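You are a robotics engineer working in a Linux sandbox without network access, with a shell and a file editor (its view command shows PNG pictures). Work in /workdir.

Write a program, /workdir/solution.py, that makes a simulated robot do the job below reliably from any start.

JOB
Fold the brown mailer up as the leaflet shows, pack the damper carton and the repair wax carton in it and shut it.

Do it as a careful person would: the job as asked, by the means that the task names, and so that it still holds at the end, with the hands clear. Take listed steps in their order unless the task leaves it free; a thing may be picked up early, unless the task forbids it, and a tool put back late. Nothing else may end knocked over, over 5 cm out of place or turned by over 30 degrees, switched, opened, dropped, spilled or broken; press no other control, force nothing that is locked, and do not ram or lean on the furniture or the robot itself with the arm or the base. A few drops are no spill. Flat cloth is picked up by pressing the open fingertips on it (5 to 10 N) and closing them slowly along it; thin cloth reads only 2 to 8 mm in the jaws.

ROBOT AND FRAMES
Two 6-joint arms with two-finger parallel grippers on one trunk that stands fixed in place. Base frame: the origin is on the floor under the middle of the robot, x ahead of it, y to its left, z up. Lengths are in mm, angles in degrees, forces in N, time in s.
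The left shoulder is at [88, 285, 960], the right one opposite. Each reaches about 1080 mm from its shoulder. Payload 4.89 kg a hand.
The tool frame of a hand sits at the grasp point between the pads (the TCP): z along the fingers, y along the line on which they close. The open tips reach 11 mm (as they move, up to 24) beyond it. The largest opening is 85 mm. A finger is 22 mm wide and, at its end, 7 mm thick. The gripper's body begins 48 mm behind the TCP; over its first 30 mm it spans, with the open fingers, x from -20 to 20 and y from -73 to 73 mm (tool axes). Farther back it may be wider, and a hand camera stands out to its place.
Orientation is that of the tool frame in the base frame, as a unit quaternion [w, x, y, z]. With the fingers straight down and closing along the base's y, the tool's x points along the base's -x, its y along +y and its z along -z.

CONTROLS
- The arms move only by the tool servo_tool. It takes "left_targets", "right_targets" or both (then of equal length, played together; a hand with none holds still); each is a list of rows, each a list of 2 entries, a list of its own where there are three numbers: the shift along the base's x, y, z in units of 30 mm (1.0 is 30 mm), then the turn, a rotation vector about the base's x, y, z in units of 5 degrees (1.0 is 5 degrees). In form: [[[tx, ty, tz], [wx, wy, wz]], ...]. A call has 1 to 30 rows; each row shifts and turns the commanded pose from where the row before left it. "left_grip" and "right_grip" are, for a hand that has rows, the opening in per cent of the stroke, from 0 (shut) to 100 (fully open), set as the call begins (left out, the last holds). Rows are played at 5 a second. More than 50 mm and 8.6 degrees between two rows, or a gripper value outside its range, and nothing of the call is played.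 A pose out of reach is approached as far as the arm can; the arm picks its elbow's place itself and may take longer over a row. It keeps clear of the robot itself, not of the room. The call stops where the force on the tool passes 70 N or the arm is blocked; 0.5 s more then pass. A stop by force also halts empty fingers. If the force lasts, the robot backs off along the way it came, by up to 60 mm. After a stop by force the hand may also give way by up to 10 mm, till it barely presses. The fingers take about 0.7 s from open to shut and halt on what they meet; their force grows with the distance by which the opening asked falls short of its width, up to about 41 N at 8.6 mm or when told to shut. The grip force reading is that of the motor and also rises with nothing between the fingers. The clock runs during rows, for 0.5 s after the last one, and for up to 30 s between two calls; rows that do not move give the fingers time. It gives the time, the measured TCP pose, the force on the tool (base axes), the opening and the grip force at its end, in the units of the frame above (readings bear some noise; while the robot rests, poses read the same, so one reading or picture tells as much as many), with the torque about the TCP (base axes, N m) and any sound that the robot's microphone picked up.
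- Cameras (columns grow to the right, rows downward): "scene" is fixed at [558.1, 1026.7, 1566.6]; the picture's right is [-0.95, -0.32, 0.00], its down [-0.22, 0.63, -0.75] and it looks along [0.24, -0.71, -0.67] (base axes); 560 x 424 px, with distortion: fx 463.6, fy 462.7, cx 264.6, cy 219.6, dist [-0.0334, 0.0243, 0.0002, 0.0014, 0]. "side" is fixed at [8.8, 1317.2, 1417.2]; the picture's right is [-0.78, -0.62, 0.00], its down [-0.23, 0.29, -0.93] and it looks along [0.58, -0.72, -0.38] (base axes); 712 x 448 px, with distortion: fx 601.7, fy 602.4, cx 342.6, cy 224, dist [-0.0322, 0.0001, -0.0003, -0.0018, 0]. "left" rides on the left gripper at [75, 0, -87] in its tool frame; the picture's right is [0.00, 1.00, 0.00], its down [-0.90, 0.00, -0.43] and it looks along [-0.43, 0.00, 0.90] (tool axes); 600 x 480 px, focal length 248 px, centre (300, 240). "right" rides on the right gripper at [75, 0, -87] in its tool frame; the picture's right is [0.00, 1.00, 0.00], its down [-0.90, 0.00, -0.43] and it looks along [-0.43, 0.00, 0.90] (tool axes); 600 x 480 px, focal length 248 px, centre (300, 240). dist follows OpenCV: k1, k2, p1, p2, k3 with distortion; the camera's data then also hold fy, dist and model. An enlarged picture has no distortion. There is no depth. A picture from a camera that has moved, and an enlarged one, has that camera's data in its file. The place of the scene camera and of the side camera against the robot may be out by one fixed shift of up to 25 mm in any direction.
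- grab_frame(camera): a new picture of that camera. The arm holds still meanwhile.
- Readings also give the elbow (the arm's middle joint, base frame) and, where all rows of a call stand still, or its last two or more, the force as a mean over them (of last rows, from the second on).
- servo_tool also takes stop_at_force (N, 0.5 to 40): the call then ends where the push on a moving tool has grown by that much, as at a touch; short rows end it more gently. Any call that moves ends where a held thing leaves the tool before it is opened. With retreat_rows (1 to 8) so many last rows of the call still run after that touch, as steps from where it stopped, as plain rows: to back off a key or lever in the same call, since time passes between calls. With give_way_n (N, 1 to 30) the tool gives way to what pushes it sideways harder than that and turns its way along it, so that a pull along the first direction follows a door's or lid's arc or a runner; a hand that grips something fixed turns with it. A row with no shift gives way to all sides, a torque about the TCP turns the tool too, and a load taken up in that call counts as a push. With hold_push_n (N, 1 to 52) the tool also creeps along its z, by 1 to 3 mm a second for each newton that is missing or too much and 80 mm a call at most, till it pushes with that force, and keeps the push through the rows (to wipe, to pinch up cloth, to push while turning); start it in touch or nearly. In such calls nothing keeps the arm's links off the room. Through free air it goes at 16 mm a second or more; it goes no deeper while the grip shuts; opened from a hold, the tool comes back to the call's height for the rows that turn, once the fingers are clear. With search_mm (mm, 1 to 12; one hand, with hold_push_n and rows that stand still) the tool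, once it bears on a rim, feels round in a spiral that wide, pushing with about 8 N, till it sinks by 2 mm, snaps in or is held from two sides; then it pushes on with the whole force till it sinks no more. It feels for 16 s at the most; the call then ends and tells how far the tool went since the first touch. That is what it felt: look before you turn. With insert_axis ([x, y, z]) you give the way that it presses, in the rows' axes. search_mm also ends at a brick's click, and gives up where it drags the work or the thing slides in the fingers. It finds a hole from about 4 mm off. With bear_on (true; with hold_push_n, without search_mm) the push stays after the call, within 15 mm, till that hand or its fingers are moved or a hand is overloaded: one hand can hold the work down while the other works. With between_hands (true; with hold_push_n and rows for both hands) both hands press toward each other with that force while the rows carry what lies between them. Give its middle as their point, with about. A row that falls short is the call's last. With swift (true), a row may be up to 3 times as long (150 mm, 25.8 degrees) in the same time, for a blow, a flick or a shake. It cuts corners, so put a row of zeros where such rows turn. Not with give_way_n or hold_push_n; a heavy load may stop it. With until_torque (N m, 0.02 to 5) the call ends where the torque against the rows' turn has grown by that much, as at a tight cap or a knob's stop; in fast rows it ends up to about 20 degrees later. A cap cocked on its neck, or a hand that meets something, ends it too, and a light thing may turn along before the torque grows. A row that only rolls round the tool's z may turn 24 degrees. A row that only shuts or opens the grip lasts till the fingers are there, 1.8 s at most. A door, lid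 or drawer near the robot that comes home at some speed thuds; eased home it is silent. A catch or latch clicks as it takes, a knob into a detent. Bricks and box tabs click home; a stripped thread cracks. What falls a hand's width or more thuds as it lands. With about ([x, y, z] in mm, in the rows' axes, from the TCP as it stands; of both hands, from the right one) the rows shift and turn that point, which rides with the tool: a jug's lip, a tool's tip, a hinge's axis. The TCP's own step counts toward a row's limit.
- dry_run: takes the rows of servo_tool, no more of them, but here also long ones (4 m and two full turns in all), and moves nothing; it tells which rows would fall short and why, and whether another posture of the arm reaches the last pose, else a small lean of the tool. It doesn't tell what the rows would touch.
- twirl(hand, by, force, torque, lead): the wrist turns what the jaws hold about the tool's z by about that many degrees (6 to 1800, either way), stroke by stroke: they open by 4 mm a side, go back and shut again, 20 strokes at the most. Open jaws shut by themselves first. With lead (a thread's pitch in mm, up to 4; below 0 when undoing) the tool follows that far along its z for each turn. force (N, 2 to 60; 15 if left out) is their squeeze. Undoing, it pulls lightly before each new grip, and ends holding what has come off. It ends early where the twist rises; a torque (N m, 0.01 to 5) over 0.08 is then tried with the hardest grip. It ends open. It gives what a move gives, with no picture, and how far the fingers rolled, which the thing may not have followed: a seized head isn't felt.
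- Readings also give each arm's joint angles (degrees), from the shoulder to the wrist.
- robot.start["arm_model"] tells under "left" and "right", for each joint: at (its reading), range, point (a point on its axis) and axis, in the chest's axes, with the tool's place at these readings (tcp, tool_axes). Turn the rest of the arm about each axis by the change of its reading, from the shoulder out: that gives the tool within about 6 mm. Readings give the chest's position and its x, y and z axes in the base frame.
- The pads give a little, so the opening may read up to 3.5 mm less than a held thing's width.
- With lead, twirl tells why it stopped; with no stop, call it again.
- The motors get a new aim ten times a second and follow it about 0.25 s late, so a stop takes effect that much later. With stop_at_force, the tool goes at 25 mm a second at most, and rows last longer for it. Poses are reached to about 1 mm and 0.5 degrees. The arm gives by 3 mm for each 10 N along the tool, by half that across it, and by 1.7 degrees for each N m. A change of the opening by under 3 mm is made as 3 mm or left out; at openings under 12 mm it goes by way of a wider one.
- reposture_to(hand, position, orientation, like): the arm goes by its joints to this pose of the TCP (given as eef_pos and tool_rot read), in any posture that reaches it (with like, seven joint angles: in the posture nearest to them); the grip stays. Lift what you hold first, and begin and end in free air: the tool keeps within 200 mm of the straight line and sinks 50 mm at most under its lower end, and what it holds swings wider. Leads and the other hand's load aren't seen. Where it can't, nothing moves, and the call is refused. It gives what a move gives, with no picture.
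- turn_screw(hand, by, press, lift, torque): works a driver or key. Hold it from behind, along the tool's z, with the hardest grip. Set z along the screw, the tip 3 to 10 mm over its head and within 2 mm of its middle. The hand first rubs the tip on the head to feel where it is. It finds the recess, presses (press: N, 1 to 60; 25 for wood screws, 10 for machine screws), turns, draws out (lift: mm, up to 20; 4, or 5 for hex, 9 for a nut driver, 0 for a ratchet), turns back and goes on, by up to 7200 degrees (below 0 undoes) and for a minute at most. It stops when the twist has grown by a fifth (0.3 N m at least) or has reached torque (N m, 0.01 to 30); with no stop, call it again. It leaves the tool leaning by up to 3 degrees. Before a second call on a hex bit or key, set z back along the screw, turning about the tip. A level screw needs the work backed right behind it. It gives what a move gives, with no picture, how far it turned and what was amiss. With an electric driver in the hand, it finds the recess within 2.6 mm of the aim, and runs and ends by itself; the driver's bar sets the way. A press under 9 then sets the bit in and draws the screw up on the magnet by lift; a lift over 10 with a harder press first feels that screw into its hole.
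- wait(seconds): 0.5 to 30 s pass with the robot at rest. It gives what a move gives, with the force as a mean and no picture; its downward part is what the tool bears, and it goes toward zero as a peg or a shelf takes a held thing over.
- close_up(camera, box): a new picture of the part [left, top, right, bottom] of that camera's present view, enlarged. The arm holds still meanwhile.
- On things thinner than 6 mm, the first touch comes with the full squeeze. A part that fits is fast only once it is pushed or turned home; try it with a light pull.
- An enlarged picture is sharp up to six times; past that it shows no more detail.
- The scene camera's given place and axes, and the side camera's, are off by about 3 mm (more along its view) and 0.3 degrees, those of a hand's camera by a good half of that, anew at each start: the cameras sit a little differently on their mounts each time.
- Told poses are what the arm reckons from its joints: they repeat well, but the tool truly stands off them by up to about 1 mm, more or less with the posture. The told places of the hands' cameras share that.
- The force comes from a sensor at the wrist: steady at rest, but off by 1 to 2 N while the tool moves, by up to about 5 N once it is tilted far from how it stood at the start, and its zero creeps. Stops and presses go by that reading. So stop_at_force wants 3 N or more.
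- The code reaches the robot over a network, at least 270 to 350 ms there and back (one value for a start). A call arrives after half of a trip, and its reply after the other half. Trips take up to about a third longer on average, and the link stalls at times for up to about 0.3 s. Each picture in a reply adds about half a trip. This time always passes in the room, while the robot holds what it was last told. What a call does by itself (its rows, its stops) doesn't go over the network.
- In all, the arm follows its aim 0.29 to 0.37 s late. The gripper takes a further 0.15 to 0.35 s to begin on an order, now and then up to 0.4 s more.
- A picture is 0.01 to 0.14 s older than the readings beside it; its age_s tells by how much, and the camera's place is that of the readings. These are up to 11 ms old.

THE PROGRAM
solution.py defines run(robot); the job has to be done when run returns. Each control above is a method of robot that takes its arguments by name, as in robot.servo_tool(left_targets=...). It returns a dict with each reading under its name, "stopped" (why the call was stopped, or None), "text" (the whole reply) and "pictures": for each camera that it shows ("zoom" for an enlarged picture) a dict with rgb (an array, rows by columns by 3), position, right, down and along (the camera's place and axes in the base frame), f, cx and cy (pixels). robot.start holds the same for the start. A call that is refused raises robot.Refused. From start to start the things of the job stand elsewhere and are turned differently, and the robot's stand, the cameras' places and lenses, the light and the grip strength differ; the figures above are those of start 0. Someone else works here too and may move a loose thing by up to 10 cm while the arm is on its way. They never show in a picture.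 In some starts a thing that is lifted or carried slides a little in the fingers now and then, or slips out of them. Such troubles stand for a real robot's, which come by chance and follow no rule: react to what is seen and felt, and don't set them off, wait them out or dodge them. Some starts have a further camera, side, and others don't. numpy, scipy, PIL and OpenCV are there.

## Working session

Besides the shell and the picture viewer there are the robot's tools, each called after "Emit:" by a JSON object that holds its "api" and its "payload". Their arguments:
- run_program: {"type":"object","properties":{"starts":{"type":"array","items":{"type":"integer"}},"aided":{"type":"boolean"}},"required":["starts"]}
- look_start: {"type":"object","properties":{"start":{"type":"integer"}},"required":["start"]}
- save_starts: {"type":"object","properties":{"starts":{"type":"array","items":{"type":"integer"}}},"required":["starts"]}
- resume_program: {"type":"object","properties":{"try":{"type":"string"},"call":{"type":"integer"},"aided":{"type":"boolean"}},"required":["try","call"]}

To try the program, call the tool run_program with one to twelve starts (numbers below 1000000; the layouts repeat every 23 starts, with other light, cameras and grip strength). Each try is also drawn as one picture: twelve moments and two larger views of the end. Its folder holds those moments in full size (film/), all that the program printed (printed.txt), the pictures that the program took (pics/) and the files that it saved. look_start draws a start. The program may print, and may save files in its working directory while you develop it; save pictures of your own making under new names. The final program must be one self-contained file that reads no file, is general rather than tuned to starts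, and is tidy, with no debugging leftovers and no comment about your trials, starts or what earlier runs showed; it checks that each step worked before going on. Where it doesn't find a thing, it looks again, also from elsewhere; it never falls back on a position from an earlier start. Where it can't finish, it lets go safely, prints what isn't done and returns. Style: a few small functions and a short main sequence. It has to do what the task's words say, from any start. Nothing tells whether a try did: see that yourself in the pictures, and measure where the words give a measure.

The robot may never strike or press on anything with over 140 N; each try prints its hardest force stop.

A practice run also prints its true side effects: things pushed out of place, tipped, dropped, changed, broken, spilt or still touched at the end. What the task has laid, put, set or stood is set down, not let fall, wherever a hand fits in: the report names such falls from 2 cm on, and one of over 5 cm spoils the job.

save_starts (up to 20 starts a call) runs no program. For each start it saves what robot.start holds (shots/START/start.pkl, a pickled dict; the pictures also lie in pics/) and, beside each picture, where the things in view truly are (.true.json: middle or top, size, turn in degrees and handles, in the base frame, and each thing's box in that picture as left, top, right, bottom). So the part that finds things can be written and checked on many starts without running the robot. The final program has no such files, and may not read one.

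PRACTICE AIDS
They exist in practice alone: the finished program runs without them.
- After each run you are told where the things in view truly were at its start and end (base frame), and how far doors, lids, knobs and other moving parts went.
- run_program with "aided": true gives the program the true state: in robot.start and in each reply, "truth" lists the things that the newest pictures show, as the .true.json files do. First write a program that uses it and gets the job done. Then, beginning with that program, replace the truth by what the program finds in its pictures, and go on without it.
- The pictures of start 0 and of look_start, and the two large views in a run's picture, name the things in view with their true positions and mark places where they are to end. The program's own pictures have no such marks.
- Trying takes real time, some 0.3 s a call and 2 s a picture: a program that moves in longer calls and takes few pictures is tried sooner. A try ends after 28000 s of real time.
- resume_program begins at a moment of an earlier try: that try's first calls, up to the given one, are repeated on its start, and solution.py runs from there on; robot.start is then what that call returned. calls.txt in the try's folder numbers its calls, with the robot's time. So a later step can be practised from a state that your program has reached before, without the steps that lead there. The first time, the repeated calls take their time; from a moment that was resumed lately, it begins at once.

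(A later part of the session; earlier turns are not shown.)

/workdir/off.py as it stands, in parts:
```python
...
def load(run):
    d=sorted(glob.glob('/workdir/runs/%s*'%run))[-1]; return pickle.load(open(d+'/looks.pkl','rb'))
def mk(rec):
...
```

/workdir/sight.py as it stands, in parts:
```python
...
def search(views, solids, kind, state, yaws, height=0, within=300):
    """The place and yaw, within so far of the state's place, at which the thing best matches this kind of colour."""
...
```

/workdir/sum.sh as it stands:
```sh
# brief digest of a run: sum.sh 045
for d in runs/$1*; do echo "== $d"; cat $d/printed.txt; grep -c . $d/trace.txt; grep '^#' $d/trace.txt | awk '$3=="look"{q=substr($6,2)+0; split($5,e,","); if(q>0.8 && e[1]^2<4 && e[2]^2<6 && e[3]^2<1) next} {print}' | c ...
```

```bash
cd /workdir; ./sum.sh 052
```

```text
== runs/052_start0
347
# 15 survey edge 576.9 err -0.7,0.2,-0.1 q0.00 
# place [627. 200. -90.] 0
# place [662. 180. -90.] 0
# place [662. 180. -90.] 0
# packed damper None
# 197 damper [ 873. -156.  136.] err 2.3,1.9,-7.3 y-0.0 t0
# packed damper (array([-44., -23.,   5.]), array([51., 27., 24.]))
# packed damper (array([-44.,   6.,   5.]), array([51., 54., 24.]))
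# packed repair None
# 229 repair [ 815. -219.  136.] err 3.1,1.3,-9.2 y-0.3 t0
# packed repair (array([-52., -35.,   6.]), array([53.,  2., 23.]))
== runs/052_start12
356
# 15 survey edge 625.4 err -2.1,-0.0,0.1 q0.00 
# place [675. 225. -90.] 31
# 70 look err -2.3,-0.1,-0.5 q0.89 fw86 bw96 l-11 lfe-14 lbe-42 rfe-14 rbe-45
# place [710. 270. -90.] 6
# 166 look err -2.1,0.1,0.2 q0.93 fw88 bw88 l-11 lfe90(-8) lbe90(-6) low90 lwt84 liw95(+3) rfe84 rbe86 row42
# place [710. 190. -90.] 2514
# packed damper None
# 204 damper [ 756. -117.  148.] err 0.1,2.7,-6.6 y0.2 t0
# 212 look err -2.5,0.6,0.2 q0.91 fw89 bw89 l-11 lfe90(-8) lbe90(-6) low90 lwt84 liw95(+3) rfe90(-7) rbe90 row90 rwt81 riw98
# packed damper (array([-46., -22.,   3.]), array([50., 27., 22.]))
# packed damper (array([-46.,   6.,   4.]), array([49., 55., 23.]))
# packed repair None
# 238 repair [798. -50. 148.] err 0.3,2.5,3.0 y0.2 t0
# 246 look err -2.5,0.3,0.3 q0.90 fw89 bw89 l-11 lfe90(-8) lbe90(-6) low90 lwt84 liw95(+3) rfe90(-7) rbe90 row90 rwt81 riw98
# packed repair (array([-52., -36.,   6.]), array([53.,  2., 23.]))
== runs/052_start16
355
# 15 survey edge 578.0 err -0.9,0.3,0.0 q0.00 
# place [628. 200. -90.] 0
# place [663. 225. -90.] 0
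# place [663. 190. -90.] 0
# packed damper None
# 205 damper [ 714. -157.  128.] err 0.9,2.3,-5.5 y-0.5 t0
# packed damper (array([-44., -24.,   7.]), array([52., 26., 26.]))
# packed damper (array([-43.,   7.,   7.]), array([52., 55., 26.]))
# packed repair None
# 237 repair [ 778. -106.  128.] err 1.9,2.1,-4.3 y-0.8 t0
# packed repair (array([-52., -33.,   9.]), array([54.,  4., 26.]))
== runs/052_start2
349
# 15 survey edge 626.8 err 0.3,-0.3,0.1 q0.00 
# place [677. 200. -90.] 29
# place [712. 180. -90.] 0
# place [712. 180. -90.] 0
# packed damper None
# 197 damper [ 801. -305.   87.] err 0.8,0.5,-2.0 y-0.5 t0
# packed damper (array([-44., -21.,   6.]), array([51., 28., 25.]))
# packed damper (array([-45.,   7.,   6.]), array([51., 56., 25.]))
# packed repair None
# 231 repair [ 722. -298.   87.] err 1.9,1.8,-7.2 y-0.4 t0
# packed repair (array([-51., -34.,   7.]), array([54.,  3., 24.]))
```

View /workdir/runs/052_start12/film.png

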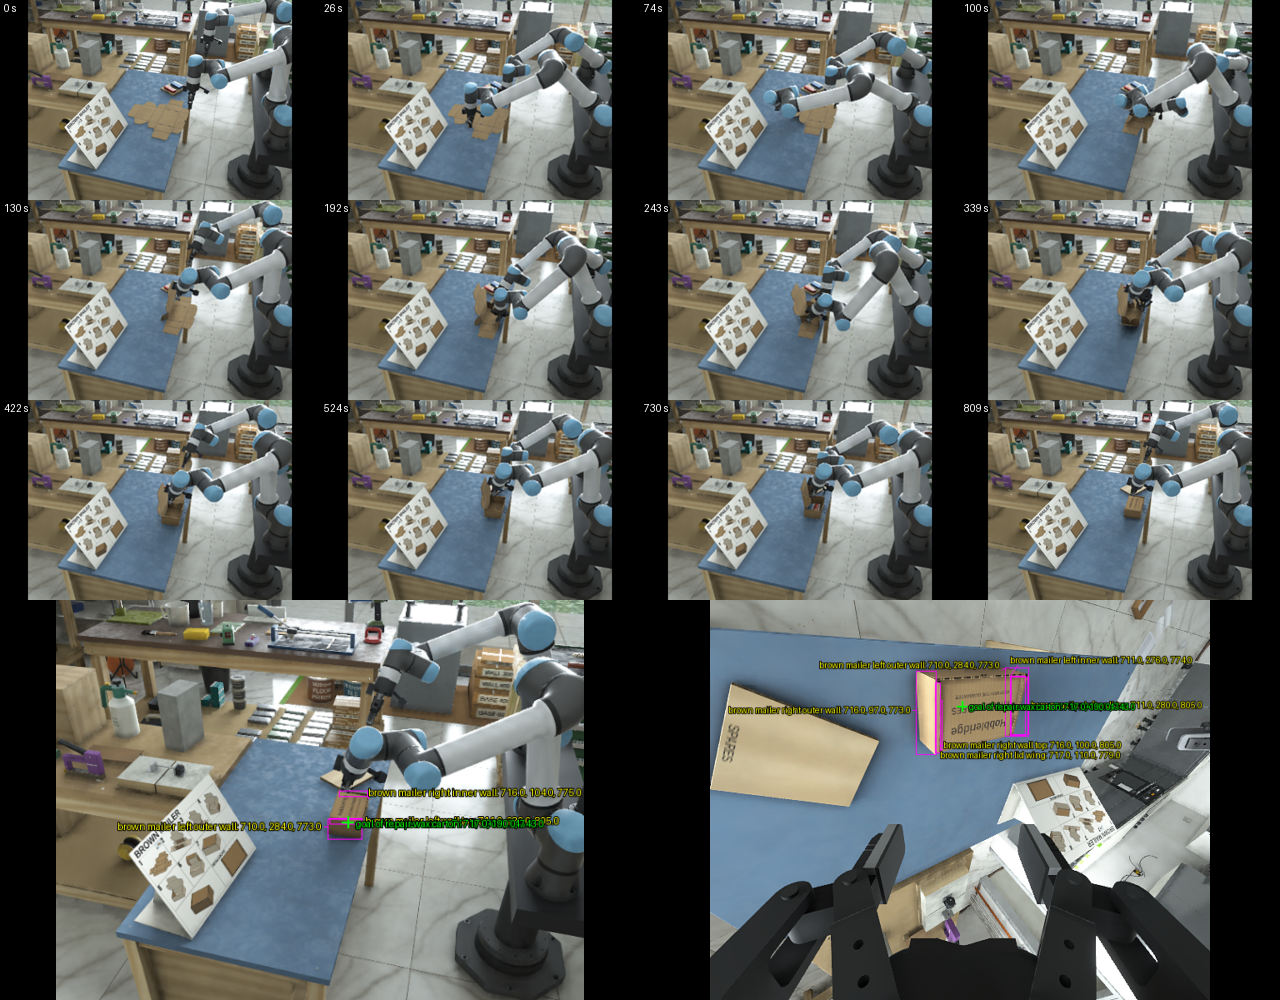

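```bash
cd /workdir; for d in runs/052*; do echo $d; grep '^#' $d/trace.txt | tail -1; grep -c "click" $d/trace.txt; grep "click" $d/trace.txt | cut -c1-120; done; grep -n "" runs/052_start0/trace.txt | tail -22 | cut -c1-170; python3 -c "
import pickle
L=pickle.load(open('runs/052_start0/log.pkl','rb')); T=L[-1][3]
for k in ('lid','tuck flap','brown mailer','inside','damper carton','repair wax carton','spares board'): print(k,T.get(k))
print(list(T))"
```

```text
runs/052_start0
# 315 look err -0.2,0.8,-0.3 q0.95 fw89 bw91 l91(-9) tf89 lfe90(-7) lbe90(-4) llw91 low90 lwt81 liw98 rfe90(-7) rbe90 rlw91 row90 rwt82 riw98
2
144 press_side L(-88,0,68)F0,-3,13 lwt=81 liw=98 !heard: click, click
184 press_side R(86,0,69)F0,-3,14 rwt=82 riw=98 !heard: click, click
runs/052_start12
# 323 look err -1.8,1.3,0.1 q0.91 fw89 bw91 l91(-9) tf88 lfe90(-8) lbe90(-6) llw92 low90 lwt84 liw95(+3) rfe90(-7) rbe90 rlw93(+4) row90 rwt81 riw98
2
143 press_side L(-88,-1,68)F0,-3,14 lwt=84 liw=95 bw=88 !heard: click, click
183 press_side R(87,0,67)F-2,1,10 rwt=81 riw=98 !heard: click, click
runs/052_start16
# 322 look err -0.9,0.5,0.2 q0.99 fw89 bw91 l91(-9) tf88 lfe90(-8) lbe90(-5) llw91 low90 lwt82 liw98 rfe90(-7) rbe90 rlw92(-12) row90 rwt81 riw98
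2
140 tuck_side L(-89,-5,14)w9F3,0,1 R(32,-58,28)w3F-2,1,2 lwt=81 !heard: click, click
184 press_side R(87,0,69)F1,-3,13 riw=99 rwt=81 !heard: click, click
runs/052_start2
# 317 look err -0.1,0.2,0.3 q0.94 fw89 bw91 l91(-9) tf89 lfe90(-8) lbe90(-6) llw91 low90 lwt81 liw98 rfe90(-6) rbe90 rlw92 row90 rwt81 riw98
2
144 press_side L(-88,1,68)F0,-3,13 lwt=81 liw=98 bw=88 !heard: click, click
184 press_side R(87,0,68)F1,-1,11 riw=98 rwt=81 M=0,1,1y0t0 !heard: click, click
326:296 look 
327:297 look 
328:# 297 look err 0.7,0.2,-0.3 q0.92 fw90 bw91 l-14 tf72 lfe90(-7) lbe90(-4) llw91 low90 lwt81 liw98 rfe90(-7) rbe90 rlw91 row90 rwt82 riw98
329:298 steady R(94,-8,66)w70 M=-1,0,1y1t0
330:299 steady R(94,-8,58)w70F0,-1,2 
331:300 steady R(93,-8,57)w72F1,-4,18 
332:301 shut_lid L(-13,76,196)w44 R(93,-8,57)w72F0,-3,17 
333:302 shut_lid L(-13,63,153)w44F0,1,4 R(93,-8,57)w72F1,-3,17 l=-12 tf=120
334:303 shut_lid L(-13,55,151)w34F0,1,3 R(93,-8,57)w72F0,-3,17 l=-10 tf=124
335:304 shut_lid L(-13,-19,103)w36F1,1,3 R(93,-8,57)w72F1,-3,17 l=51 tf=122
336:305 shut_lid L(-13,-28,81)w35F1,-2,3 R(93,-8,57)w72F1,-3,17 l=67 tf=121
337:306 shut_lid L(-13,-47,81)w34 R(93,-8,57)w72F0,-3,17 l=76 tf=101 !stopped in row 5 (left hand): the held thing left the tool; the commanded pose is now the measured o
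338:307 shut_lid L(-13,-48,82)w34 R(93,-8,57)w72F0,-3,18 
339:308 shut_lid L(-12,-50,73)w34F0,1,2 R(93,-8,57)w72F1,-3,18 l=82 tf=97
340:309 shut_lid L(-12,-51,59)w34F0,1,3 R(93,-8,57)w72F1,-3,18 fw=89 l=91 tf=89
341:310 shut_lid L(-112,-51,188)w34 R(93,-8,57)w72F1,-3,18 
342:311 withdraw R(128,-15,84)w70  !stopped in row 3 (right hand): the held thing left the tool; the commanded pose is now the measured one
343:312 withdraw R(202,-28,122)w70 
344:313 look L(-195,-16,287)w34 R(195,-17,287)w70 
345:314 look 
346:315 look 
347:# 315 look err -0.2,0.8,-0.3 q0.95 fw89 bw91 l91(-9) tf89 lfe90(-7) lbe90(-4) llw91 low90 lwt81 liw98 rfe90(-7) rbe90 rlw91 row90 rwt82 riw98
lid {'name': 'brown mailer lid', 'centre': [669.0, 180.0, 803.0], 'moves': 'turns', 'axis': [0.01, -1.0, 0.0], 'pivot': [724.0, 181.0, 804.0], 'now': 90.8, 'shut_open': [90.0, 0.0]}
tuck flap {'name': 'brown mailer tuck flap', 'centre': [615.0, 180.0, 773.0], 'handles': [[615.0, 180.0, 753.0]], 'moves': 'turns', 'axis': [0.01, -1.0, 0.0], 'pivot': [615.0, 180.0, 801.0], 'now': 88.8, 'shut_open': [90.0, 0.0]}
brown mailer {'name': 'brown mailer', 'centre': [669.0, 180.0, 741.0], 'size': [186.0, 113.0, 3.0], 'yaw': -89.0, 'tilt': 0, 'foot_top_z': [740.0, 743.0]}
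inside {'name': 'brown mailer inside', 'top': [673.0, 180.0, 743.0], 'size': [142.0, 86.0], 'yaw': -89.0}
damper carton {'name': 'damper carton', 'centre': [699.0, 176.0, 752.0], 'size': [95.0, 48.0, 19.0], 'yaw': -89.0, 'tilt': 0, 'foot_top_z': [743.0, 762.0]}
repair wax carton {'name': 'repair wax carton', 'centre': [651.0, 179.0, 751.0], 'size': [105.0, 36.0, 17.0], 'yaw': 90.0, 'tilt': 0, 'foot_top_z': [743.0, 760.0]}
spares board {'name': 'spares board', 'centre': [851.0, -179.0, 746.0], 'size': [140.0, 170.0, 12.0], 'yaw': 136.0, 'tilt': 0, 'foot_top_z': [740.0, 752.0]}
['brown mailer', 'damper carton', 'inside', 'repair wax carton', 'front wall', 'left front ear', 'right front ear', 'left outer wall', 'left wall top', 'left inner wall', 'right outer wall', 'back wall', 'right wall top', 'left back ear', 'right inner wall', 'right back ear', 'left lid wing', 'spares board', 'lid', 'right lid wing', 'tuck flap']
```

```bash
cd /workdir
cat > sum.py <<'E'
"""brief digest of a run: python3 sum.py 052"""
import sys,glob,pickle,re,numpy as np
for d in sorted(glob.glob('runs/%s*'%sys.argv[1])):
    tr=open(d+'/trace.txt').read().split('\n'); L=pickle.load(open(d+'/log.pkl','rb')); T=L[-1][3]
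    looks=[l for l in tr if re.match(r'# \d+ look err',l)]; q=[float(l.split()[5][1:]) for l in looks]
    err=np.abs([[float(x) for x in l.split()[4].split(',')] for l in looks]).max(0) if looks else 0
    m=T.get('brown mailer'); end=''
    if m:
        c,s=np.cos(np.radians(m['yaw'])),np.sin(np.radians(m['yaw']))
        for k in('damper carton','repair wax carton'):
            e=np.subtract(T[k]['centre'],m['centre']); end+=' %s(%.0f,%.0f,%.0f)t%d'%(k[:3],c*e[0]+s*e[1],c*e[1]-s*e[0],e[2],T[k]['tilt'])
        end+=' '+' '.join('%s%.0f'%(''.join(w[0] for w in k.split()),T[k]['now']) for k in('lid','tuck flap','left lid wing','right lid wing','left wall top','right wall top') if k in T)
    F=max(np.linalg.norm(r[h+'_force']) for _,_,r,_ in L for h in('left','right'))
    print('==',d[5:],'calls',L[-1][0],'looks',len(looks),'qmin %.2f'%min(q+[1]),'err',err,'F%.0f'%F,'clicks',sum(l.count('click') for l in tr),end)
    print(open(d+'/printed.txt').read()[:900],end='')
    for l in tr:
        if '!' in l and not re.search('left the tool|click, click$',l) or ('left the tool' in l and not re.search('withdraw|shut_lid|tuck_side|stand_side|fold_wing|let_go',l)): print('  ',l[:170])
E
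python3 sum.py 052
```

```text
== 052_start0 calls 313 looks 21 qmin 0.84 err [0.7 0.8 0.4] F32 clicks 4  dam(5,30,11)t0 rep(1,-18,10)t0 l91 tf89 llw91 rlw91 lwt81 rwt82
   37 lift_back_wa R(20,-58,44)w85 fw=-1 !stopped in row 2 (right hand): the held thing left the tool; the commanded pose is now the measured one
   53 fold_back_wa R(20,-43,55)w65 M=2,2,1y-2t0 !stopped in row 2 (right hand): the held thing left the tool; the commanded pose is now the measured one
== 052_start12 calls 321 looks 22 qmin 0.89 err [2.5 1.3 0.5] F33 clicks 4  dam(2,31,11)t0 rep(2,-17,10)t0 l91 tf88 llw92 rlw93 lwt84 rwt81
   52 fold_back_wa R(21,-43,54)w65F2,1,0 M=3,-1,1y-2t0 !stopped in row 2 (right hand): the held thing left the tool; the commanded pose is now the measured one
== 052_start16 calls 320 looks 22 qmin 0.89 err [1.6 0.9 0.3] F34 clicks 4  dam(5,30,11)t0 rep(4,-18,10)t0 l91 tf88 llw91 rlw92 lwt82 rwt81
   37 lift_back_wa R(20,-59,45)w85 fw=-1 !stopped in row 2 (right hand): the held thing left the tool; the commanded pose is now the measured one
== 052_start2 calls 315 looks 21 qmin 0.81 err [0.6 0.7 0.5] F33 clicks 4  dam(3,31,11)t0 rep(3,-17,10)t0 l91 tf89 llw91 rlw92 lwt81 rwt81
   53 fold_back_wa R(20,-42,53)w65F4,-2,0 bw=96 M=2,-2,1y-2t0 !stopped in row 2 (right hand): the held thing left the tool; the commanded pose is now the measured one
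```

Emit:
{"api": "run_program", "payload": {"starts": [3,4,5,6,8,9], "aided": true}}

```text
start 3: the program ran to its end; ended at 847 s after 342 calls; force stops 0; side effects: none; picture: runs/053_start3/film.png
truly, at the start (base frame, mm): brown mailer middle [700.0, 196.0, 741.0], turned -80.0 degrees; damper carton middle [794.0, -120.0, 761.0], turned -151.0 degrees; brown mailer inside top [703.0, 196.0, 743.0], turned -80.0 degrees; repair wax carton middle [833.0, -190.0, 760.0], turned -151.0 degrees; brown mailer left inner wall middle [665.0, 387.0, 741.0], turned to 0.0 degrees (shut 90.0, open 0.0); brown mailer left wall top middle [671.0, 353.0, 741.0], turned to 0.0 degrees (shut 90.0, open 0.0); brown mailer left outer wall middle [677.0, 319.0, 741.0], turned to -0.0 degrees (shut 90.0, open 0.0); brown mailer left back ear middle [764.0, 324.0, 741.0], turned to 0.0 degrees (shut 90.0, open 0.0); brown mailer left front ear middle [594.0, 293.0, 741.0], turned to -0.0 degrees (shut 90.0, open 0.0); brown mailer left lid wing middle [853.0, 330.0, 741.0], turned to 0.0 degrees (shut 90.0, open 0.0); brown mailer back wall middle [786.0, 211.0, 741.0], turned to -0.0 degrees (shut 90.0, open 0.0); brown mailer front wall middle [613.0, 180.0, 741.0], turned to 0.0 degrees (shut 90.0, open 0.0); brown mailer right front ear middle [635.0, 67.0, 741.0], turned to -0.0 degrees (shut 90.0, open 0.0); brown mailer right inner wall middle [734.0, 5.0, 741.0], turned to 0.0 degrees (shut 90.0, open 0.0); brown mailer lid middle [871.0, 227.0, 741.0], turned to -0.0 degrees (shut 90.0, open 0.0); spares board middle [810.0, -148.0, 746.0], turned -151.0 degrees
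truly, at the end (base frame, mm): brown mailer middle [663.0, 181.0, 741.0], turned -89.0 degrees; damper carton middle [694.0, 178.0, 752.0], turned -89.0 degrees; brown mailer inside top [667.0, 181.0, 743.0], turned -89.0 degrees; repair wax carton middle [644.0, 178.0, 751.0], turned -90.0 degrees; brown mailer left wall top middle [661.0, 271.0, 805.0], turned to 80.7 degrees (shut 90.0, open 0.0); brown mailer right wall top middle [665.0, 91.0, 805.0], turned to 80.6 degrees (shut 90.0, open 0.0); brown mailer left lid wing middle [662.0, 262.0, 779.0], turned to 91.8 degrees (shut 90.0, open 0.0); brown mailer left outer wall middle [661.0, 275.0, 773.0], turned to 89.6 degrees (shut 90.0, open 0.0); brown mailer right lid wing middle [665.0, 100.0, 779.0], turned to 90.9 degrees (shut 90.0, open 0.0); brown mailer left inner wall middle [661.0, 268.0, 775.0], turned to 98.6 degrees (shut 90.0, open 0.0); brown mailer right outer wall middle [665.0, 88.0, 773.0], turned to 89.6 degrees (shut 90.0, open 0.0); brown mailer left front ear middle [629.0, 271.0, 772.0], turned to 89.5 degrees (shut 90.0, open 0.0); brown mailer right front ear middle [633.0, 90.0, 772.0], turned to 89.5 degrees (shut 90.0, open 0.0); brown mailer right inner wall middle [665.0, 95.0, 775.0], turned to 98.7 degrees (shut 90.0, open 0.0); brown mailer left back ear middle [692.0, 272.0, 771.0], turned to 89.5 degrees (shut 90.0, open 0.0); brown mailer right back ear middle [696.0, 92.0, 771.0], turned to 89.5 degrees (shut 90.0, open 0.0)
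truly, parts that move: brown mailer left inner wall turns from 90 (shut) to 0 (open) degrees: 0 at the start, 0 to 109.1 on the way, 98.6 at the end; brown mailer left wall top turns from 90 (shut) to 0 (open) degrees: 0 at the start, 0 to 99 on the way, 80.7 at the end; brown mailer left outer wall turns from 90 (shut) to 0 (open) degrees: -0 at the start, -0 to 90.2 on the way, 89.6 at the end; brown mailer left back ear turns from 90 (shut) to 0 (open) degrees: 0 at the start, -78 to 112.3 on the way, 89.5 at the end; brown mailer left front ear turns from 90 (shut) to 0 (open) degrees: -0 at the start, -37.1 to 118.2 on the way, 89.5 at the end; brown mailer left lid wing turns from 90 (shut) to 0 (open) degrees: 0 at the start, -0.2 to 159.1 on the way, 91.8 at the end; brown mailer back wall turns from 90 (shut) to 0 (open) degrees: -0 at the start, -0.6 to 161.4 on the way, 91.1 at the end; brown mailer front wall turns from 90 (shut) to 0 (open) degrees: 0 at the start, -10.7 to 149.5 on the way, 89.3 at the end

start 4: the program ran to its end; ended at 771 s after 317 calls; force stops 0; side effects: none; picture: runs/053_start4/film.png
truly, at the start (base frame, mm): brown mailer middle [678.0, 264.0, 741.0], turned -86.0 degrees; damper carton middle [870.0, -144.0, 761.0], turned 158.0 degrees; brown mailer inside top [682.0, 264.0, 743.0], turned -86.0 degrees; repair wax carton middle [840.0, -218.0, 760.0], turned 158.0 degrees; brown mailer left front ear middle [584.0, 373.0, 741.0], turned to -0.0 degrees (shut 90.0, open 0.0); brown mailer left outer wall middle [669.0, 389.0, 741.0], turned to -0.0 degrees (shut 90.0, open 0.0); brown mailer front wall middle [590.0, 258.0, 741.0], turned to -0.0 degrees (shut 90.0, open 0.0); brown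 mailer left wall top middle [667.0, 424.0, 741.0], turned to 0.0 degrees (shut 90.0, open 0.0); brown mailer left inner wall middle [665.0, 458.0, 741.0], turned to 0.0 degrees (shut 90.0, open 0.0); brown mailer left back ear middle [757.0, 385.0, 741.0], turned to 0.0 degrees (shut 90.0, open 0.0); brown mailer back wall middle [766.0, 270.0, 741.0], turned to -0.0 degrees (shut 90.0, open 0.0); brown mailer right front ear middle [599.0, 143.0, 741.0], turned to -0.0 degrees (shut 90.0, open 0.0); brown mailer right outer wall middle [686.0, 139.0, 741.0], turned to -0.0 degrees (shut 90.0, open 0.0); brown mailer left lid wing middle [845.0, 381.0, 741.0], turned to 0.0 degrees (shut 90.0, open 0.0); brown mailer right wall top middle [689.0, 105.0, 741.0], turned to 0.0 degrees (shut 90.0, open 0.0); brown mailer right back ear middle [772.0, 155.0, 741.0], turned to 0.0 degrees (shut 90.0, open 0.0)
truly, at the end (base frame, mm): brown mailer middle [666.0, 182.0, 741.0], turned -88.0 degrees; damper carton middle [696.0, 178.0, 752.0], turned -88.0 degrees; brown mailer inside top [670.0, 182.0, 743.0], turned -88.0 degrees; repair wax carton middle [649.0, 178.0, 751.0], turned 92.0 degrees; brown mailer left wall top middle [663.0, 272.0, 805.0], turned to 81.4 degrees (shut 90.0, open 0.0); brown mailer right wall top middle [669.0, 92.0, 805.0], turned to 80.9 degrees (shut 90.0, open 0.0); brown mailer left lid wing middle [664.0, 263.0, 779.0], turned to 91.5 degrees (shut 90.0, open 0.0); brown mailer left outer wall middle [663.0, 276.0, 773.0], turned to 89.6 degrees (shut 90.0, open 0.0); brown mailer right lid wing middle [669.0, 101.0, 779.0], turned to 91.0 degrees (shut 90.0, open 0.0); brown mailer right outer wall middle [669.0, 89.0, 773.0],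 turned to 89.6 degrees (shut 90.0, open 0.0); brown mailer left inner wall middle [663.0, 268.0, 775.0], turned to 97.9 degrees (shut 90.0, open 0.0); brown mailer right front ear middle [637.0, 91.0, 772.0], turned to 89.5 degrees (shut 90.0, open 0.0); brown mailer left front ear middle [631.0, 271.0, 772.0], turned to 89.5 degrees (shut 90.0, open 0.0); brown mailer right inner wall middle [668.0, 96.0, 775.0], turned to 98.4 degrees (shut 90.0, open 0.0); brown mailer left back ear middle [694.0, 273.0, 771.0], turned to 89.5 degrees (shut 90.0, open 0.0); brown mailer right back ear middle [699.0, 93.0, 771.0], turned to 89.5 degrees (shut 90.0, open 0.0)
truly, parts that move: brown mailer left front ear turns from 90 (shut) to 0 (open) degrees: -0 at the start, -68.7 to 115 on the way, 89.5 at the end; brown mailer left outer wall turns from 90 (shut) to 0 (open) degrees: -0 at the start, -0 to 90.2 on the way, 89.6 at the end; brown mailer front wall turns from 90 (shut) to 0 (open) degrees: -0 at the start, -12.3 to 158.3 on the way, 89.3 at the end; brown mailer left wall top turns from 90 (shut) to 0 (open) degrees: 0 at the start, 0 to 99 on the way, 81.4 at the end; brown mailer left inner wall turns from 90 (shut) to 0 (open) degrees: 0 at the start, 0 to 108.1 on the way, 97.9 at the end; brown mailer left back ear turns from 90 (shut) to 0 (open) degrees: 0 at the start, -74.9 to 111.1 on the way, 89.5 at the end; brown mailer back wall turns from 90 (shut) to 0 (open) degrees: -0 at the start, -0.6 to 161.1 on the way, 91.1 at the end; brown mailer right front ear turns from 90 (shut) to 0 (open) degrees: -0 at the start, -68.7 to 115.1 on the way, 89.5 at the end

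start 5: the program ran to its end; ended at 766 s after 318 calls; force stops 0; side effects: none; picture: runs/053_start5/film.png
truly, at the start (base frame, mm): brown mailer middle [726.0, 61.0, 741.0], turned -61.0 degrees; damper carton middle [783.0, -276.0, 761.0], turned 121.0 degrees; brown mailer inside top [729.0, 63.0, 743.0], turned -61.0 degrees; repair wax carton middle [714.0, -317.0, 760.0], turned 121.0 degrees; brown mailer left front ear middle [595.0, 120.0, 741.0], turned to -0.0 degrees (shut 90.0, open 0.0); brown mailer left wall top middle [649.0, 201.0, 741.0], turned to 0.0 degrees (shut 90.0, open 0.0); brown mailer left outer wall middle [666.0, 170.0, 741.0], turned to -0.0 degrees (shut 90.0, open 0.0); brown mailer left inner wall middle [633.0, 231.0, 741.0], turned to 0.0 degrees (shut 90.0, open 0.0); brown mailer front wall middle [649.0, 19.0, 741.0], turned to 0.0 degrees (shut 90.0, open 0.0); brown mailer left back ear middle [747.0, 203.0, 741.0], turned to 0.0 degrees (shut 90.0, open 0.0); brown mailer back wall middle [803.0, 103.0, 741.0], turned to -0.0 degrees (shut 90.0, open 0.0); brown mailer right front ear middle [705.0, -82.0, 741.0], turned to -0.0 degrees (shut 90.0, open 0.0); spares board middle [755.0, -292.0, 746.0], turned 121.0 degrees; brown mailer right outer wall middle [786.0, -49.0, 741.0], turned to -0.0 degrees (shut 90.0, open 0.0); brown mailer left lid wing middle [829.0, 237.0, 741.0], turned to 0.0 degrees (shut 90.0, open 0.0); brown mailer right wall top middle [802.0, -80.0, 741.0], turned to 0.0 degrees (shut 90.0, open 0.0)
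truly, at the end (base frame, mm): brown mailer middle [667.0, 181.0, 741.0], turned -89.0 degrees; damper carton middle [698.0, 179.0, 752.0], turned 91.0 degrees; brown mailer inside top [671.0, 181.0, 743.0], turned -89.0 degrees; repair wax carton middle [649.0, 178.0, 751.0], turned 91.0 degrees; brown mailer left wall top middle [666.0, 271.0, 805.0], turned to 80.7 degrees (shut 90.0, open 0.0); brown mailer right wall top middle [668.0, 90.0, 805.0], turned to 82.4 degrees (shut 90.0, open 0.0); brown mailer left lid wing middle [667.0, 262.0, 780.0], turned to 91.3 degrees (shut 90.0, open 0.0); brown mailer right lid wing middle [669.0, 99.0, 780.0], turned to 91.7 degrees (shut 90.0, open 0.0); brown mailer left outer wall middle [666.0, 274.0, 773.0], turned to 89.6 degrees (shut 90.0, open 0.0); brown mailer right outer wall middle [668.0, 87.0, 773.0], turned to 89.6 degrees (shut 90.0, open 0.0); brown mailer left inner wall middle [666.0, 267.0, 775.0], turned to 98.5 degrees (shut 90.0, open 0.0); brown mailer right front ear middle [636.0, 90.0, 772.0], turned to 89.5 degrees (shut 90.0, open 0.0); brown mailer right inner wall middle [668.0, 94.0, 774.0], turned to 96.9 degrees (shut 90.0, open 0.0); brown mailer left front ear middle [634.0, 270.0, 772.0], turned to 89.5 degrees (shut 90.0, open 0.0); brown mailer left back ear middle [697.0, 271.0, 771.0], turned to 89.5 degrees (shut 90.0, open 0.0); brown mailer right back ear middle [699.0, 91.0, 771.0], turned to 89.5 degrees (shut 90.0, open 0.0)
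truly, parts that move: brown mailer left front ear turns from 90 (shut) to 0 (open) degrees: -0 at the start, -31 to 114.1 on the way, 89.5 at the end; brown mailer left wall top turns from 90 (shut) to 0 (open) degrees: 0 at the start, 0 to 99 on the way, 80.7 at the end; brown mailer left outer wall turns from 90 (shut) to 0 (open) degrees: -0 at the start, -0 to 90.3 on the way, 89.6 at the end; brown mailer left inner wall turns from 90 (shut) to 0 (open) degrees: 0 at the start, 0 to 108.2 on the way, 98.5 at the end; brown mailer front wall turns from 90 (shut) to 0 (open) degrees: 0 at the start, -10.7 to 147.9 on the way, 89.2 at the end; brown mailer left back ear turns from 90 (shut) to 0 (open) degrees: 0 at the start, -74.5 to 111.2 on the way, 89.5 at the end; brown mailer back wall turns from 90 (shut) to 0 (open) degrees: -0 at the start, -0.5 to 161 on the way, 91.2 at the end; brown mailer right front ear turns from 90 (shut) to 0 (open) degrees: -0 at the start, -31 to 115.8 on the way, 89.5 at the end

start 6: the program ran to its end; ended at 835 s after 315 calls; force stops 0; side effects: none; picture: runs/053_start6/film.png
truly, at the start (base frame, mm): brown mailer middle [757.0, 228.0, 741.0], turned -123.0 degrees; damper carton middle [752.0, -182.0, 761.0], turned 114.0 degrees; brown mailer inside top [760.0, 226.0, 743.0], turned -123.0 degrees; repair wax carton middle [679.0, -214.0, 760.0], turned 114.0 degrees; brown mailer front wall middle [684.0, 277.0, 741.0], turned to 0.0 degrees (shut 90.0, open 0.0); brown mailer left front ear middle [747.0, 372.0, 741.0], turned to -0.0 degrees (shut 90.0, open 0.0); brown mailer right front ear middle [621.0, 180.0, 741.0], turned to -0.0 degrees (shut 90.0, open 0.0); brown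 mailer left outer wall middle [825.0, 333.0, 741.0], turned to -0.0 degrees (shut 90.0, open 0.0); spares board middle [723.0, -195.0, 746.0], turned 114.0 degrees; brown mailer left wall top middle [845.0, 362.0, 741.0], turned to 0.0 degrees (shut 90.0, open 0.0); brown mailer right outer wall middle [688.0, 124.0, 741.0], turned to -0.0 degrees (shut 90.0, open 0.0); brown mailer back wall middle [831.0, 180.0, 741.0], turned to -0.0 degrees (shut 90.0, open 0.0); brown mailer left inner wall middle [863.0, 391.0, 741.0], turned to 0.0 degrees (shut 90.0, open 0.0); brown mailer right wall top middle [669.0, 95.0, 741.0], turned to 0.0 degrees (shut 90.0, open 0.0); brown mailer left back ear middle [892.0, 277.0, 741.0], turned to 0.0 degrees (shut 90.0, open 0.0); brown mailer right back ear middle [766.0, 85.0, 741.0], turned to 0.0 degrees (shut 90.0, open 0.0)
truly, at the end (base frame, mm): brown mailer middle [666.0, 180.0, 741.0], turned -89.0 degrees; damper carton middle [696.0, 177.0, 752.0], turned 91.0 degrees; brown mailer inside top [670.0, 180.0, 743.0], turned -89.0 degrees; repair wax carton middle [648.0, 177.0, 751.0], turned 91.0 degrees; brown mailer right wall top middle [667.0, 90.0, 805.0], turned to 81.3 degrees (shut 90.0, open 0.0); brown mailer left wall top middle [665.0, 270.0, 805.0], turned to 80.9 degrees (shut 90.0, open 0.0); brown mailer right lid wing middle [668.0, 98.0, 779.0], turned to 91.3 degrees (shut 90.0, open 0.0); brown mailer right outer wall middle [667.0, 86.0, 773.0], turned to 89.6 degrees (shut 90.0, open 0.0); brown mailer left lid wing middle [666.0, 261.0, 779.0], turned to 92.2 degrees (shut 90.0, open 0.0); brown mailer left outer wall middle [664.0, 273.0, 773.0], turned to 89.6 degrees (shut 90.0, open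 0.0); brown mailer right front ear middle [635.0, 89.0, 772.0], turned to 89.5 degrees (shut 90.0, open 0.0); brown mailer right inner wall middle [667.0, 93.0, 775.0], turned to 98.0 degrees (shut 90.0, open 0.0); brown mailer left inner wall middle [665.0, 266.0, 775.0], turned to 98.3 degrees (shut 90.0, open 0.0); brown mailer left front ear middle [633.0, 269.0, 772.0], turned to 89.5 degrees (shut 90.0, open 0.0); brown mailer right back ear middle [698.0, 90.0, 771.0], turned to 89.5 degrees (shut 90.0, open 0.0); brown mailer left back ear middle [695.0, 270.0, 771.0], turned to 89.5 degrees (shut 90.0, open 0.0)
truly, parts that move: brown mailer front wall turns from 90 (shut) to 0 (open) degrees: 0 at the start, -11.9 to 151.7 on the way, 89.3 at the end; brown mailer left front ear turns from 90 (shut) to 0 (open) degrees: -0 at the start, -45.6 to 117 on the way, 89.5 at the end; brown mailer right front ear turns from 90 (shut) to 0 (open) degrees: -0 at the start, -45.6 to 118.3 on the way, 89.5 at the end; brown mailer left outer wall turns from 90 (shut) to 0 (open) degrees: -0 at the start, -0 to 90.2 on the way, 89.6 at the end; brown mailer left wall top turns from 90 (shut) to 0 (open) degrees: 0 at the start, 0 to 98.9 on the way, 80.9 at the end; brown mailer right outer wall turns from 90 (shut) to 0 (open) degrees: -0 at the start, -0 to 90.4 on the way, 89.6 at the end; brown mailer back wall turns from 90 (shut) to 0 (open) degrees: -0 at the start, -0.6 to 161.1 on the way, 91.1 at the end; brown mailer left inner wall turns from 90 (shut) to 0 (open) degrees: 0 at the start, 0 to 107.7 on the way, 98.3 at the end

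start 8: the program ran to its end; ended at 806 s after 332 calls; force stops 0; side effects: none; picture: runs/053_start8/film.png
truly, at the start (base frame, mm): brown mailer middle [723.0, 146.0, 741.0], turned -103.0 degrees; damper carton middle [864.0, -259.0, 761.0], turned 7.0 degrees; brown mailer inside top [727.0, 145.0, 743.0], turned -103.0 degrees; repair wax carton middle [854.0, -179.0, 760.0], turned 7.0 degrees; brown mailer left front ear middle [664.0, 277.0, 741.0], turned to -0.0 degrees (shut 90.0, open 0.0); brown mailer left inner wall middle [766.0, 336.0, 741.0], turned to 0.0 degrees (shut 90.0, open 0.0); brown mailer left wall top middle [759.0, 302.0, 741.0], turned to 0.0 degrees (shut 90.0, open 0.0); brown mailer left outer wall middle [751.0, 268.0, 741.0], turned to -0.0 degrees (shut 90.0, open 0.0); brown mailer front wall middle [638.0, 166.0, 741.0], turned to 0.0 degrees (shut 90.0, open 0.0); brown mailer left back ear middle [833.0, 239.0, 741.0], turned to 0.0 degrees (shut 90.0, open 0.0); brown mailer right inner wall middle [680.0, -43.0, 741.0], turned to 0.0 degrees (shut 90.0, open 0.0); spares board middle [860.0, -227.0, 746.0], turned 7.0 degrees; brown mailer right wall top middle [688.0, -10.0, 741.0], turned to 0.0 degrees (shut 90.0, open 0.0); brown mailer back wall middle [809.0, 127.0, 741.0], turned to -0.0 degrees (shut 90.0, open 0.0); brown mailer right outer wall middle [696.0, 24.0, 741.0], turned to -0.0 degrees (shut 90.0, open 0.0); brown mailer right front ear middle [613.0, 53.0, 741.0], turned to -0.0 degrees (shut 90.0, open 0.0)
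truly, at the end (base frame, mm): brown mailer middle [665.0, 179.0, 741.0], turned -89.0 degrees; damper carton middle [696.0, 182.0, 752.0], turned 91.0 degrees; brown mailer inside top [669.0, 179.0, 743.0], turned -89.0 degrees; repair wax carton middle [646.0, 178.0, 751.0], turned 90.0 degrees; brown mailer right wall top middle [666.0, 89.0, 805.0], turned to 80.8 degrees (shut 90.0, open 0.0); brown mailer left wall top middle [665.0, 269.0, 805.0], turned to 83.2 degrees (shut 90.0, open 0.0); brown mailer right lid wing middle [667.0, 98.0, 780.0], turned to 91.7 degrees (shut 90.0, open 0.0); brown mailer left lid wing middle [665.0, 260.0, 780.0], turned to 92.0 degrees (shut 90.0, open 0.0); brown mailer right outer wall middle [666.0, 86.0, 773.0], turned to 89.6 degrees (shut 90.0, open 0.0); brown mailer left outer wall middle [665.0, 273.0, 773.0], turned to 89.6 degrees (shut 90.0, open 0.0); brown mailer right front ear middle [634.0, 89.0, 772.0], turned to 89.5 degrees (shut 90.0, open 0.0); brown mailer right inner wall middle [666.0, 93.0, 775.0], turned to 98.4 degrees (shut 90.0, open 0.0); brown mailer left inner wall middle [665.0, 265.0, 774.0], turned to 96.1 degrees (shut 90.0, open 0.0); brown mailer left front ear middle [633.0, 269.0, 772.0], turned to 89.5 degrees (shut 90.0, open 0.0); brown mailer right back ear middle [697.0, 89.0, 771.0], turned to 89.5 degrees (shut 90.0, open 0.0); brown mailer left back ear middle [695.0, 269.0, 771.0], turned to 89.5 degrees (shut 90.0, open 0.0)
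truly, parts that move: brown mailer left front ear turns from 90 (shut) to 0 (open) degrees: -0 at the start, -27.9 to 114.1 on the way, 89.5 at the end; brown mailer left inner wall turns from 90 (shut) to 0 (open) degrees: 0 at the start, 0 to 107.9 on the way, 96.1 at the end; brown mailer left wall top turns from 90 (shut) to 0 (open) degrees: 0 at the start, 0 to 99 on the way, 83.2 at the end; brown mailer left outer wall turns from 90 (shut) to 0 (open) degrees: -0 at the start, -0 to 90.1 on the way, 89.6 at the end; brown mailer front wall turns from 90 (shut) to 0 (open) degrees: 0 at the start, -11.2 to 147.2 on the way, 89.3 at the end; brown mailer left back ear turns from 90 (shut) to 0 (open) degrees: 0 at the start, -77.1 to 111.1 on the way, 89.5 at the end; brown mailer right inner wall turns from 90 (shut) to 0 (open) degrees: 0 at the start, 0 to 108.6 on the way, 98.4 at the end; brown mailer right wall top turns from 90 (shut) to 0 (open) degrees: 0 at the start, 0 to 99.3 on the way, 80.8 at the end

start 9: the program ran to its end; ended at 735 s after 297 calls; force stops 0; side effects: damper carton was let fall 3 cm into its place; picture: runs/053_start9/film.png
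truly, at the start (base frame, mm): brown mailer middle [709.0, 235.0, 741.0], turned -90.0 degrees; damper carton middle [816.0, -109.0, 761.0], turned 84.0 degrees; brown mailer inside top [713.0, 235.0, 743.0], turned -90.0 degrees; repair wax carton middle [737.0, -101.0, 760.0], turned 84.0 degrees; brown mailer left front ear middle [622.0, 350.0, 741.0], turned to -0.0 degrees (shut 90.0, open 0.0); brown mailer front wall middle [621.0, 235.0, 741.0], turned to 0.0 degrees (shut 90.0, open 0.0); brown mailer left outer wall middle [708.0, 360.0, 741.0], turned to -0.0 degrees (shut 90.0, open 0.0); brown mailer left wall top middle [708.0, 395.0, 741.0], turned to 0.0 degrees (shut 90.0, open 0.0); brown mailer left inner wall middle [708.0, 429.0, 741.0], turned to 0.0 degrees (shut 90.0, open 0.0); brown mailer right front ear middle [622.0, 120.0, 741.0], turned to -0.0 degrees (shut 90.0, open 0.0); brown mailer left back ear middle [795.0, 350.0, 741.0], turned to 0.0 degrees (shut 90.0, open 0.0); brown mailer back wall middle [797.0, 235.0, 741.0], turned to -0.0 degrees (shut 90.0, open 0.0); brown mailer right outer wall middle [709.0, 110.0, 741.0], turned to -0.0 degrees (shut 90.0, open 0.0); brown mailer right wall top middle [709.0, 75.0, 741.0], turned to 0.0 degrees (shut 90.0, open 0.0); brown mailer right back ear middle [796.0, 120.0, 741.0], turned to 0.0 degrees (shut 90.0, open 0.0); brown mailer right inner wall middle [709.0, 41.0, 741.0], turned to 0.0 degrees (shut 90.0, open 0.0)
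truly, at the end (base frame, mm): brown mailer middle [661.0, 201.0, 741.0], turned -90.0 degrees; damper carton middle [688.0, -64.0, 757.0], turned 84.0 degrees; brown mailer inside top [665.0, 201.0, 743.0], turned -90.0 degrees; repair wax carton middle [739.0, -101.0, 760.0], turned 84.0 degrees; brown mailer right lid wing middle [730.0, 96.0, 859.0], turned to 0.0 degrees (shut 90.0, open 0.0); brown mailer left lid wing middle [730.0, 306.0, 859.0], turned to 0.0 degrees (shut 90.0, open 0.0); spares board middle [785.0, -106.0, 746.0], turned 84.0 degrees; brown mailer right wall top middle [661.0, 111.0, 805.0], turned to 81.0 degrees (shut 90.0, open 0.0); brown mailer tuck flap middle [747.0, 201.0, 939.0], turned to 0.2 degrees (shut 90.0, open 0.0); brown mailer right outer wall middle [661.0, 108.0, 773.0], turned to 89.6 degrees (shut 90.0, open 0.0); brown mailer right back ear middle [693.0, 111.0, 772.0], turned to 89.5 degrees (shut 90.0, open 0.0); brown mailer right inner wall middle [661.0, 115.0, 775.0], turned to 98.3 degrees (shut 90.0, open 0.0); brown mailer right front ear middle [629.0, 111.0, 772.0], turned to 89.5 degrees (shut 90.0, open 0.0); brown mailer left wall top middle [661.0, 291.0, 805.0], turned to 81.8 degrees (shut 90.0, open 0.0); brown mailer lid middle [730.0, 201.0, 858.0], turned to -11.2 degrees (shut 90.0, open 0.0); brown mailer left outer wall middle [661.0, 295.0, 773.0], turned to 89.6 degrees (shut 90.0, open 0.0)
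truly, parts that move: brown mailer left front ear turns from 90 (shut) to 0 (open) degrees: -0 at the start, -35 to 116.9 on the way, 89.5 at the end; brown mailer front wall turns from 90 (shut) to 0 (open) degrees: 0 at the start, -11.6 to 149 on the way, 89 at the end; brown mailer left outer wall turns from 90 (shut) to 0 (open) degrees: -0 at the start, -0 to 90.4 on the way, 89.6 at the end; brown mailer left wall top turns from 90 (shut) to 0 (open) degrees: 0 at the start, 0 to 99.3 on the way, 81.8 at the end; brown mailer left inner wall turns from 90 (shut) to 0 (open) degrees: 0 at the start, 0 to 109.3 on the way, 97.5 at the end; brown mailer right front ear turns from 90 (shut) to 0 (open) degrees: -0 at the start, -35 to 115.8 on the way, 89.5 at the end; brown mailer left back ear turns from 90 (shut) to 0 (open) degrees: 0 at the start, -76.2 to 115.1 on the way, 89.5 at the end; brown mailer back wall turns from 90 (shut) to 0 (open) degrees: -0 at the start, -0.4 to 161.2 on the way, 89.3 at the end
A snag, trying to pack the damper carton: stopped in row 7 (right hand): the held thing left the tool; the commanded pose is now the measured one
A snag, trying to pack the damper carton: a finger has met the carton
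A snag, trying to pack the damper carton: a finger has met the carton
A snag, trying to pack the damper carton: a finger has met the carton
A snag, trying to pack the damper carton: a finger has met the carton
A snag, trying to pack the damper carton: a finger has met the carton
A snag, trying to pack the damper carton: a finger has met the carton
A snag, trying to pack the damper carton: a finger has met the carton
A snag, trying to pack the damper carton: a finger has met the carton
The mailer is not folded, packed and shut: could not pack the damper carton
```

```bash
cd /workdir; python3 sum.py 053
```

```text
== 053_start3 calls 340 looks 23 qmin 0.86 err [1.2 1.8 0.8] F32 clicks 4  dam(4,31,11)t0 rep(3,-19,10)t0 l91 tf89 llw92 rlw91 lwt81 rwt81
   37 lift_back_wa R(20,-59,43)w85 fw=-1 !stopped in row 2 (right hand): the held thing left the tool; the commanded pose is now the measured one
   53 fold_back_wa R(20,-42,53)w65F2,2,-1 bw=96 M=2,3,1y-2t0 !stopped in row 2 (right hand): the held thing left the tool; the commanded pose is now the measured one
== 053_start4 calls 315 looks 21 qmin 0.86 err [0.6 0.8 0.5] F34 clicks 4  dam(5,30,11)t0 rep(3,-17,10)t0 l91 tf88 llw92 rlw91 lwt81 rwt81
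   37 lift_back_wa R(20,-58,43)w85 fw=-1 bw=23 M=2,0,2y-2t0 !stopped in row 2 (right hand): the held thing left the tool; the commanded pose is now the measured one
   53 fold_back_wa L(-188,134,105)F2,0,-2 R(20,-43,52)w64F3,0,-4 M=1,2,1y-2t0 !stopped in row 2 (right hand): the held thing left the tool; the commanded pose is now the mea
== 053_start5 calls 316 looks 21 qmin 0.91 err [1.  0.8 0.8] F32 clicks 4  dam(3,31,11)t0 rep(3,-18,10)t0 l90 tf89 llw91 rlw92 lwt81 rwt82
   38 lift_back_wa L(-107,241,129)F-2,2,1 R(20,-59,44)w85 fw=-1 M=2,1,1y-1t0 !stopped in row 2 (right hand): the held thing left the tool; the commanded pose is now the meas
   54 fold_back_wa L(-190,134,105)F-2,1,1 R(20,-43,55)w65  !stopped in row 2 (right hand): the held thing left the tool; the commanded pose is now the measured one
== 053_start6 calls 313 looks 21 qmin 0.63 err [1.3 1.4 0.5] F32 clicks 4  dam(4,30,11)t0 rep(3,-18,10)t0 l91 tf89 llw92 rlw91 lwt81 rwt81
   38 lift_back_wa R(20,-58,44)w85 fw=-1 M=3,2,2y-2t0 !stopped in row 2 (right hand): the held thing left the tool; the commanded pose is now the measured one
   54 fold_back_wa R(20,-43,55)w65F1,2,0  !stopped in row 2 (right hand): the held thing left the tool; the commanded pose is now the measured one
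== 053_start8 calls 330 looks 21 qmin 0.82 err [2.1 1.5 0.4] F33 clicks 4  dam(-2,31,11)t0 rep(1,-19,10)t0 l90 tf90 llw92 rlw92 lwt83 rwt81
   52 lift_back_wa L(-106,242,129)F-3,-1,0 R(21,-58,43)w85 fw=-1 !stopped in row 2 (right hand): the held thing left the tool; the commanded pose is now the measured one
   68 fold_back_wa R(20,-43,56)w65F0,-1,4 M=3,2,1y-2t0 !stopped in row 2 (right hand): the held thing left the tool; the commanded pose is now the measured one
== 053_start9 calls 297 looks 20 qmin 0.86 err [1.7 0.5 0.5] F34 clicks 4  dam(265,27,16)t19 rep(302,78,19)t0 l-11 tf0 llw0 rlw0 lwt82 rwt81
A snag, trying to pack the damper carton: stopped in row 7 (right hand): the held thing left the tool; the commanded pose is now the measured one
A snag, trying to pack the damper carton: a finger has met the carton
A snag, trying to pack the damper carton: a finger has met the carton
A snag, trying to pack the damper carton: a finger has met the carton
A snag, trying to pack the damper carton: a finger has met the carton
A snag, trying to pack the damper carton: a finger has met the carton
A snag, trying to pack the damper carton: a finger has met the carton
A snag, trying to pack the damper carton: a finger has met the carton
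A snag, trying to pack the damper carton: a finger has met the carton
The mailer is not folded, packed and shut: could not pack the damper carton
   37 lift_back_wa R(20,-58,43)w85 fw=-1 !stopped in row 2 (right hand): the held thing left the tool; the commanded pose is now the measured one
   53 fold_back_wa R(19,-42,55)w65 M=1,2,1y-3t0 !stopped in row 2 (right hand): the held thing left the tool; the commanded pose is now the measured one
   213 put_in R(236,-9,62)w45 dam:264,28,17 y174 t19 M=-1,0,1y0t0 !stopped in row 7 (right hand): the held thing left the tool; the commanded pose is now the measured one
```

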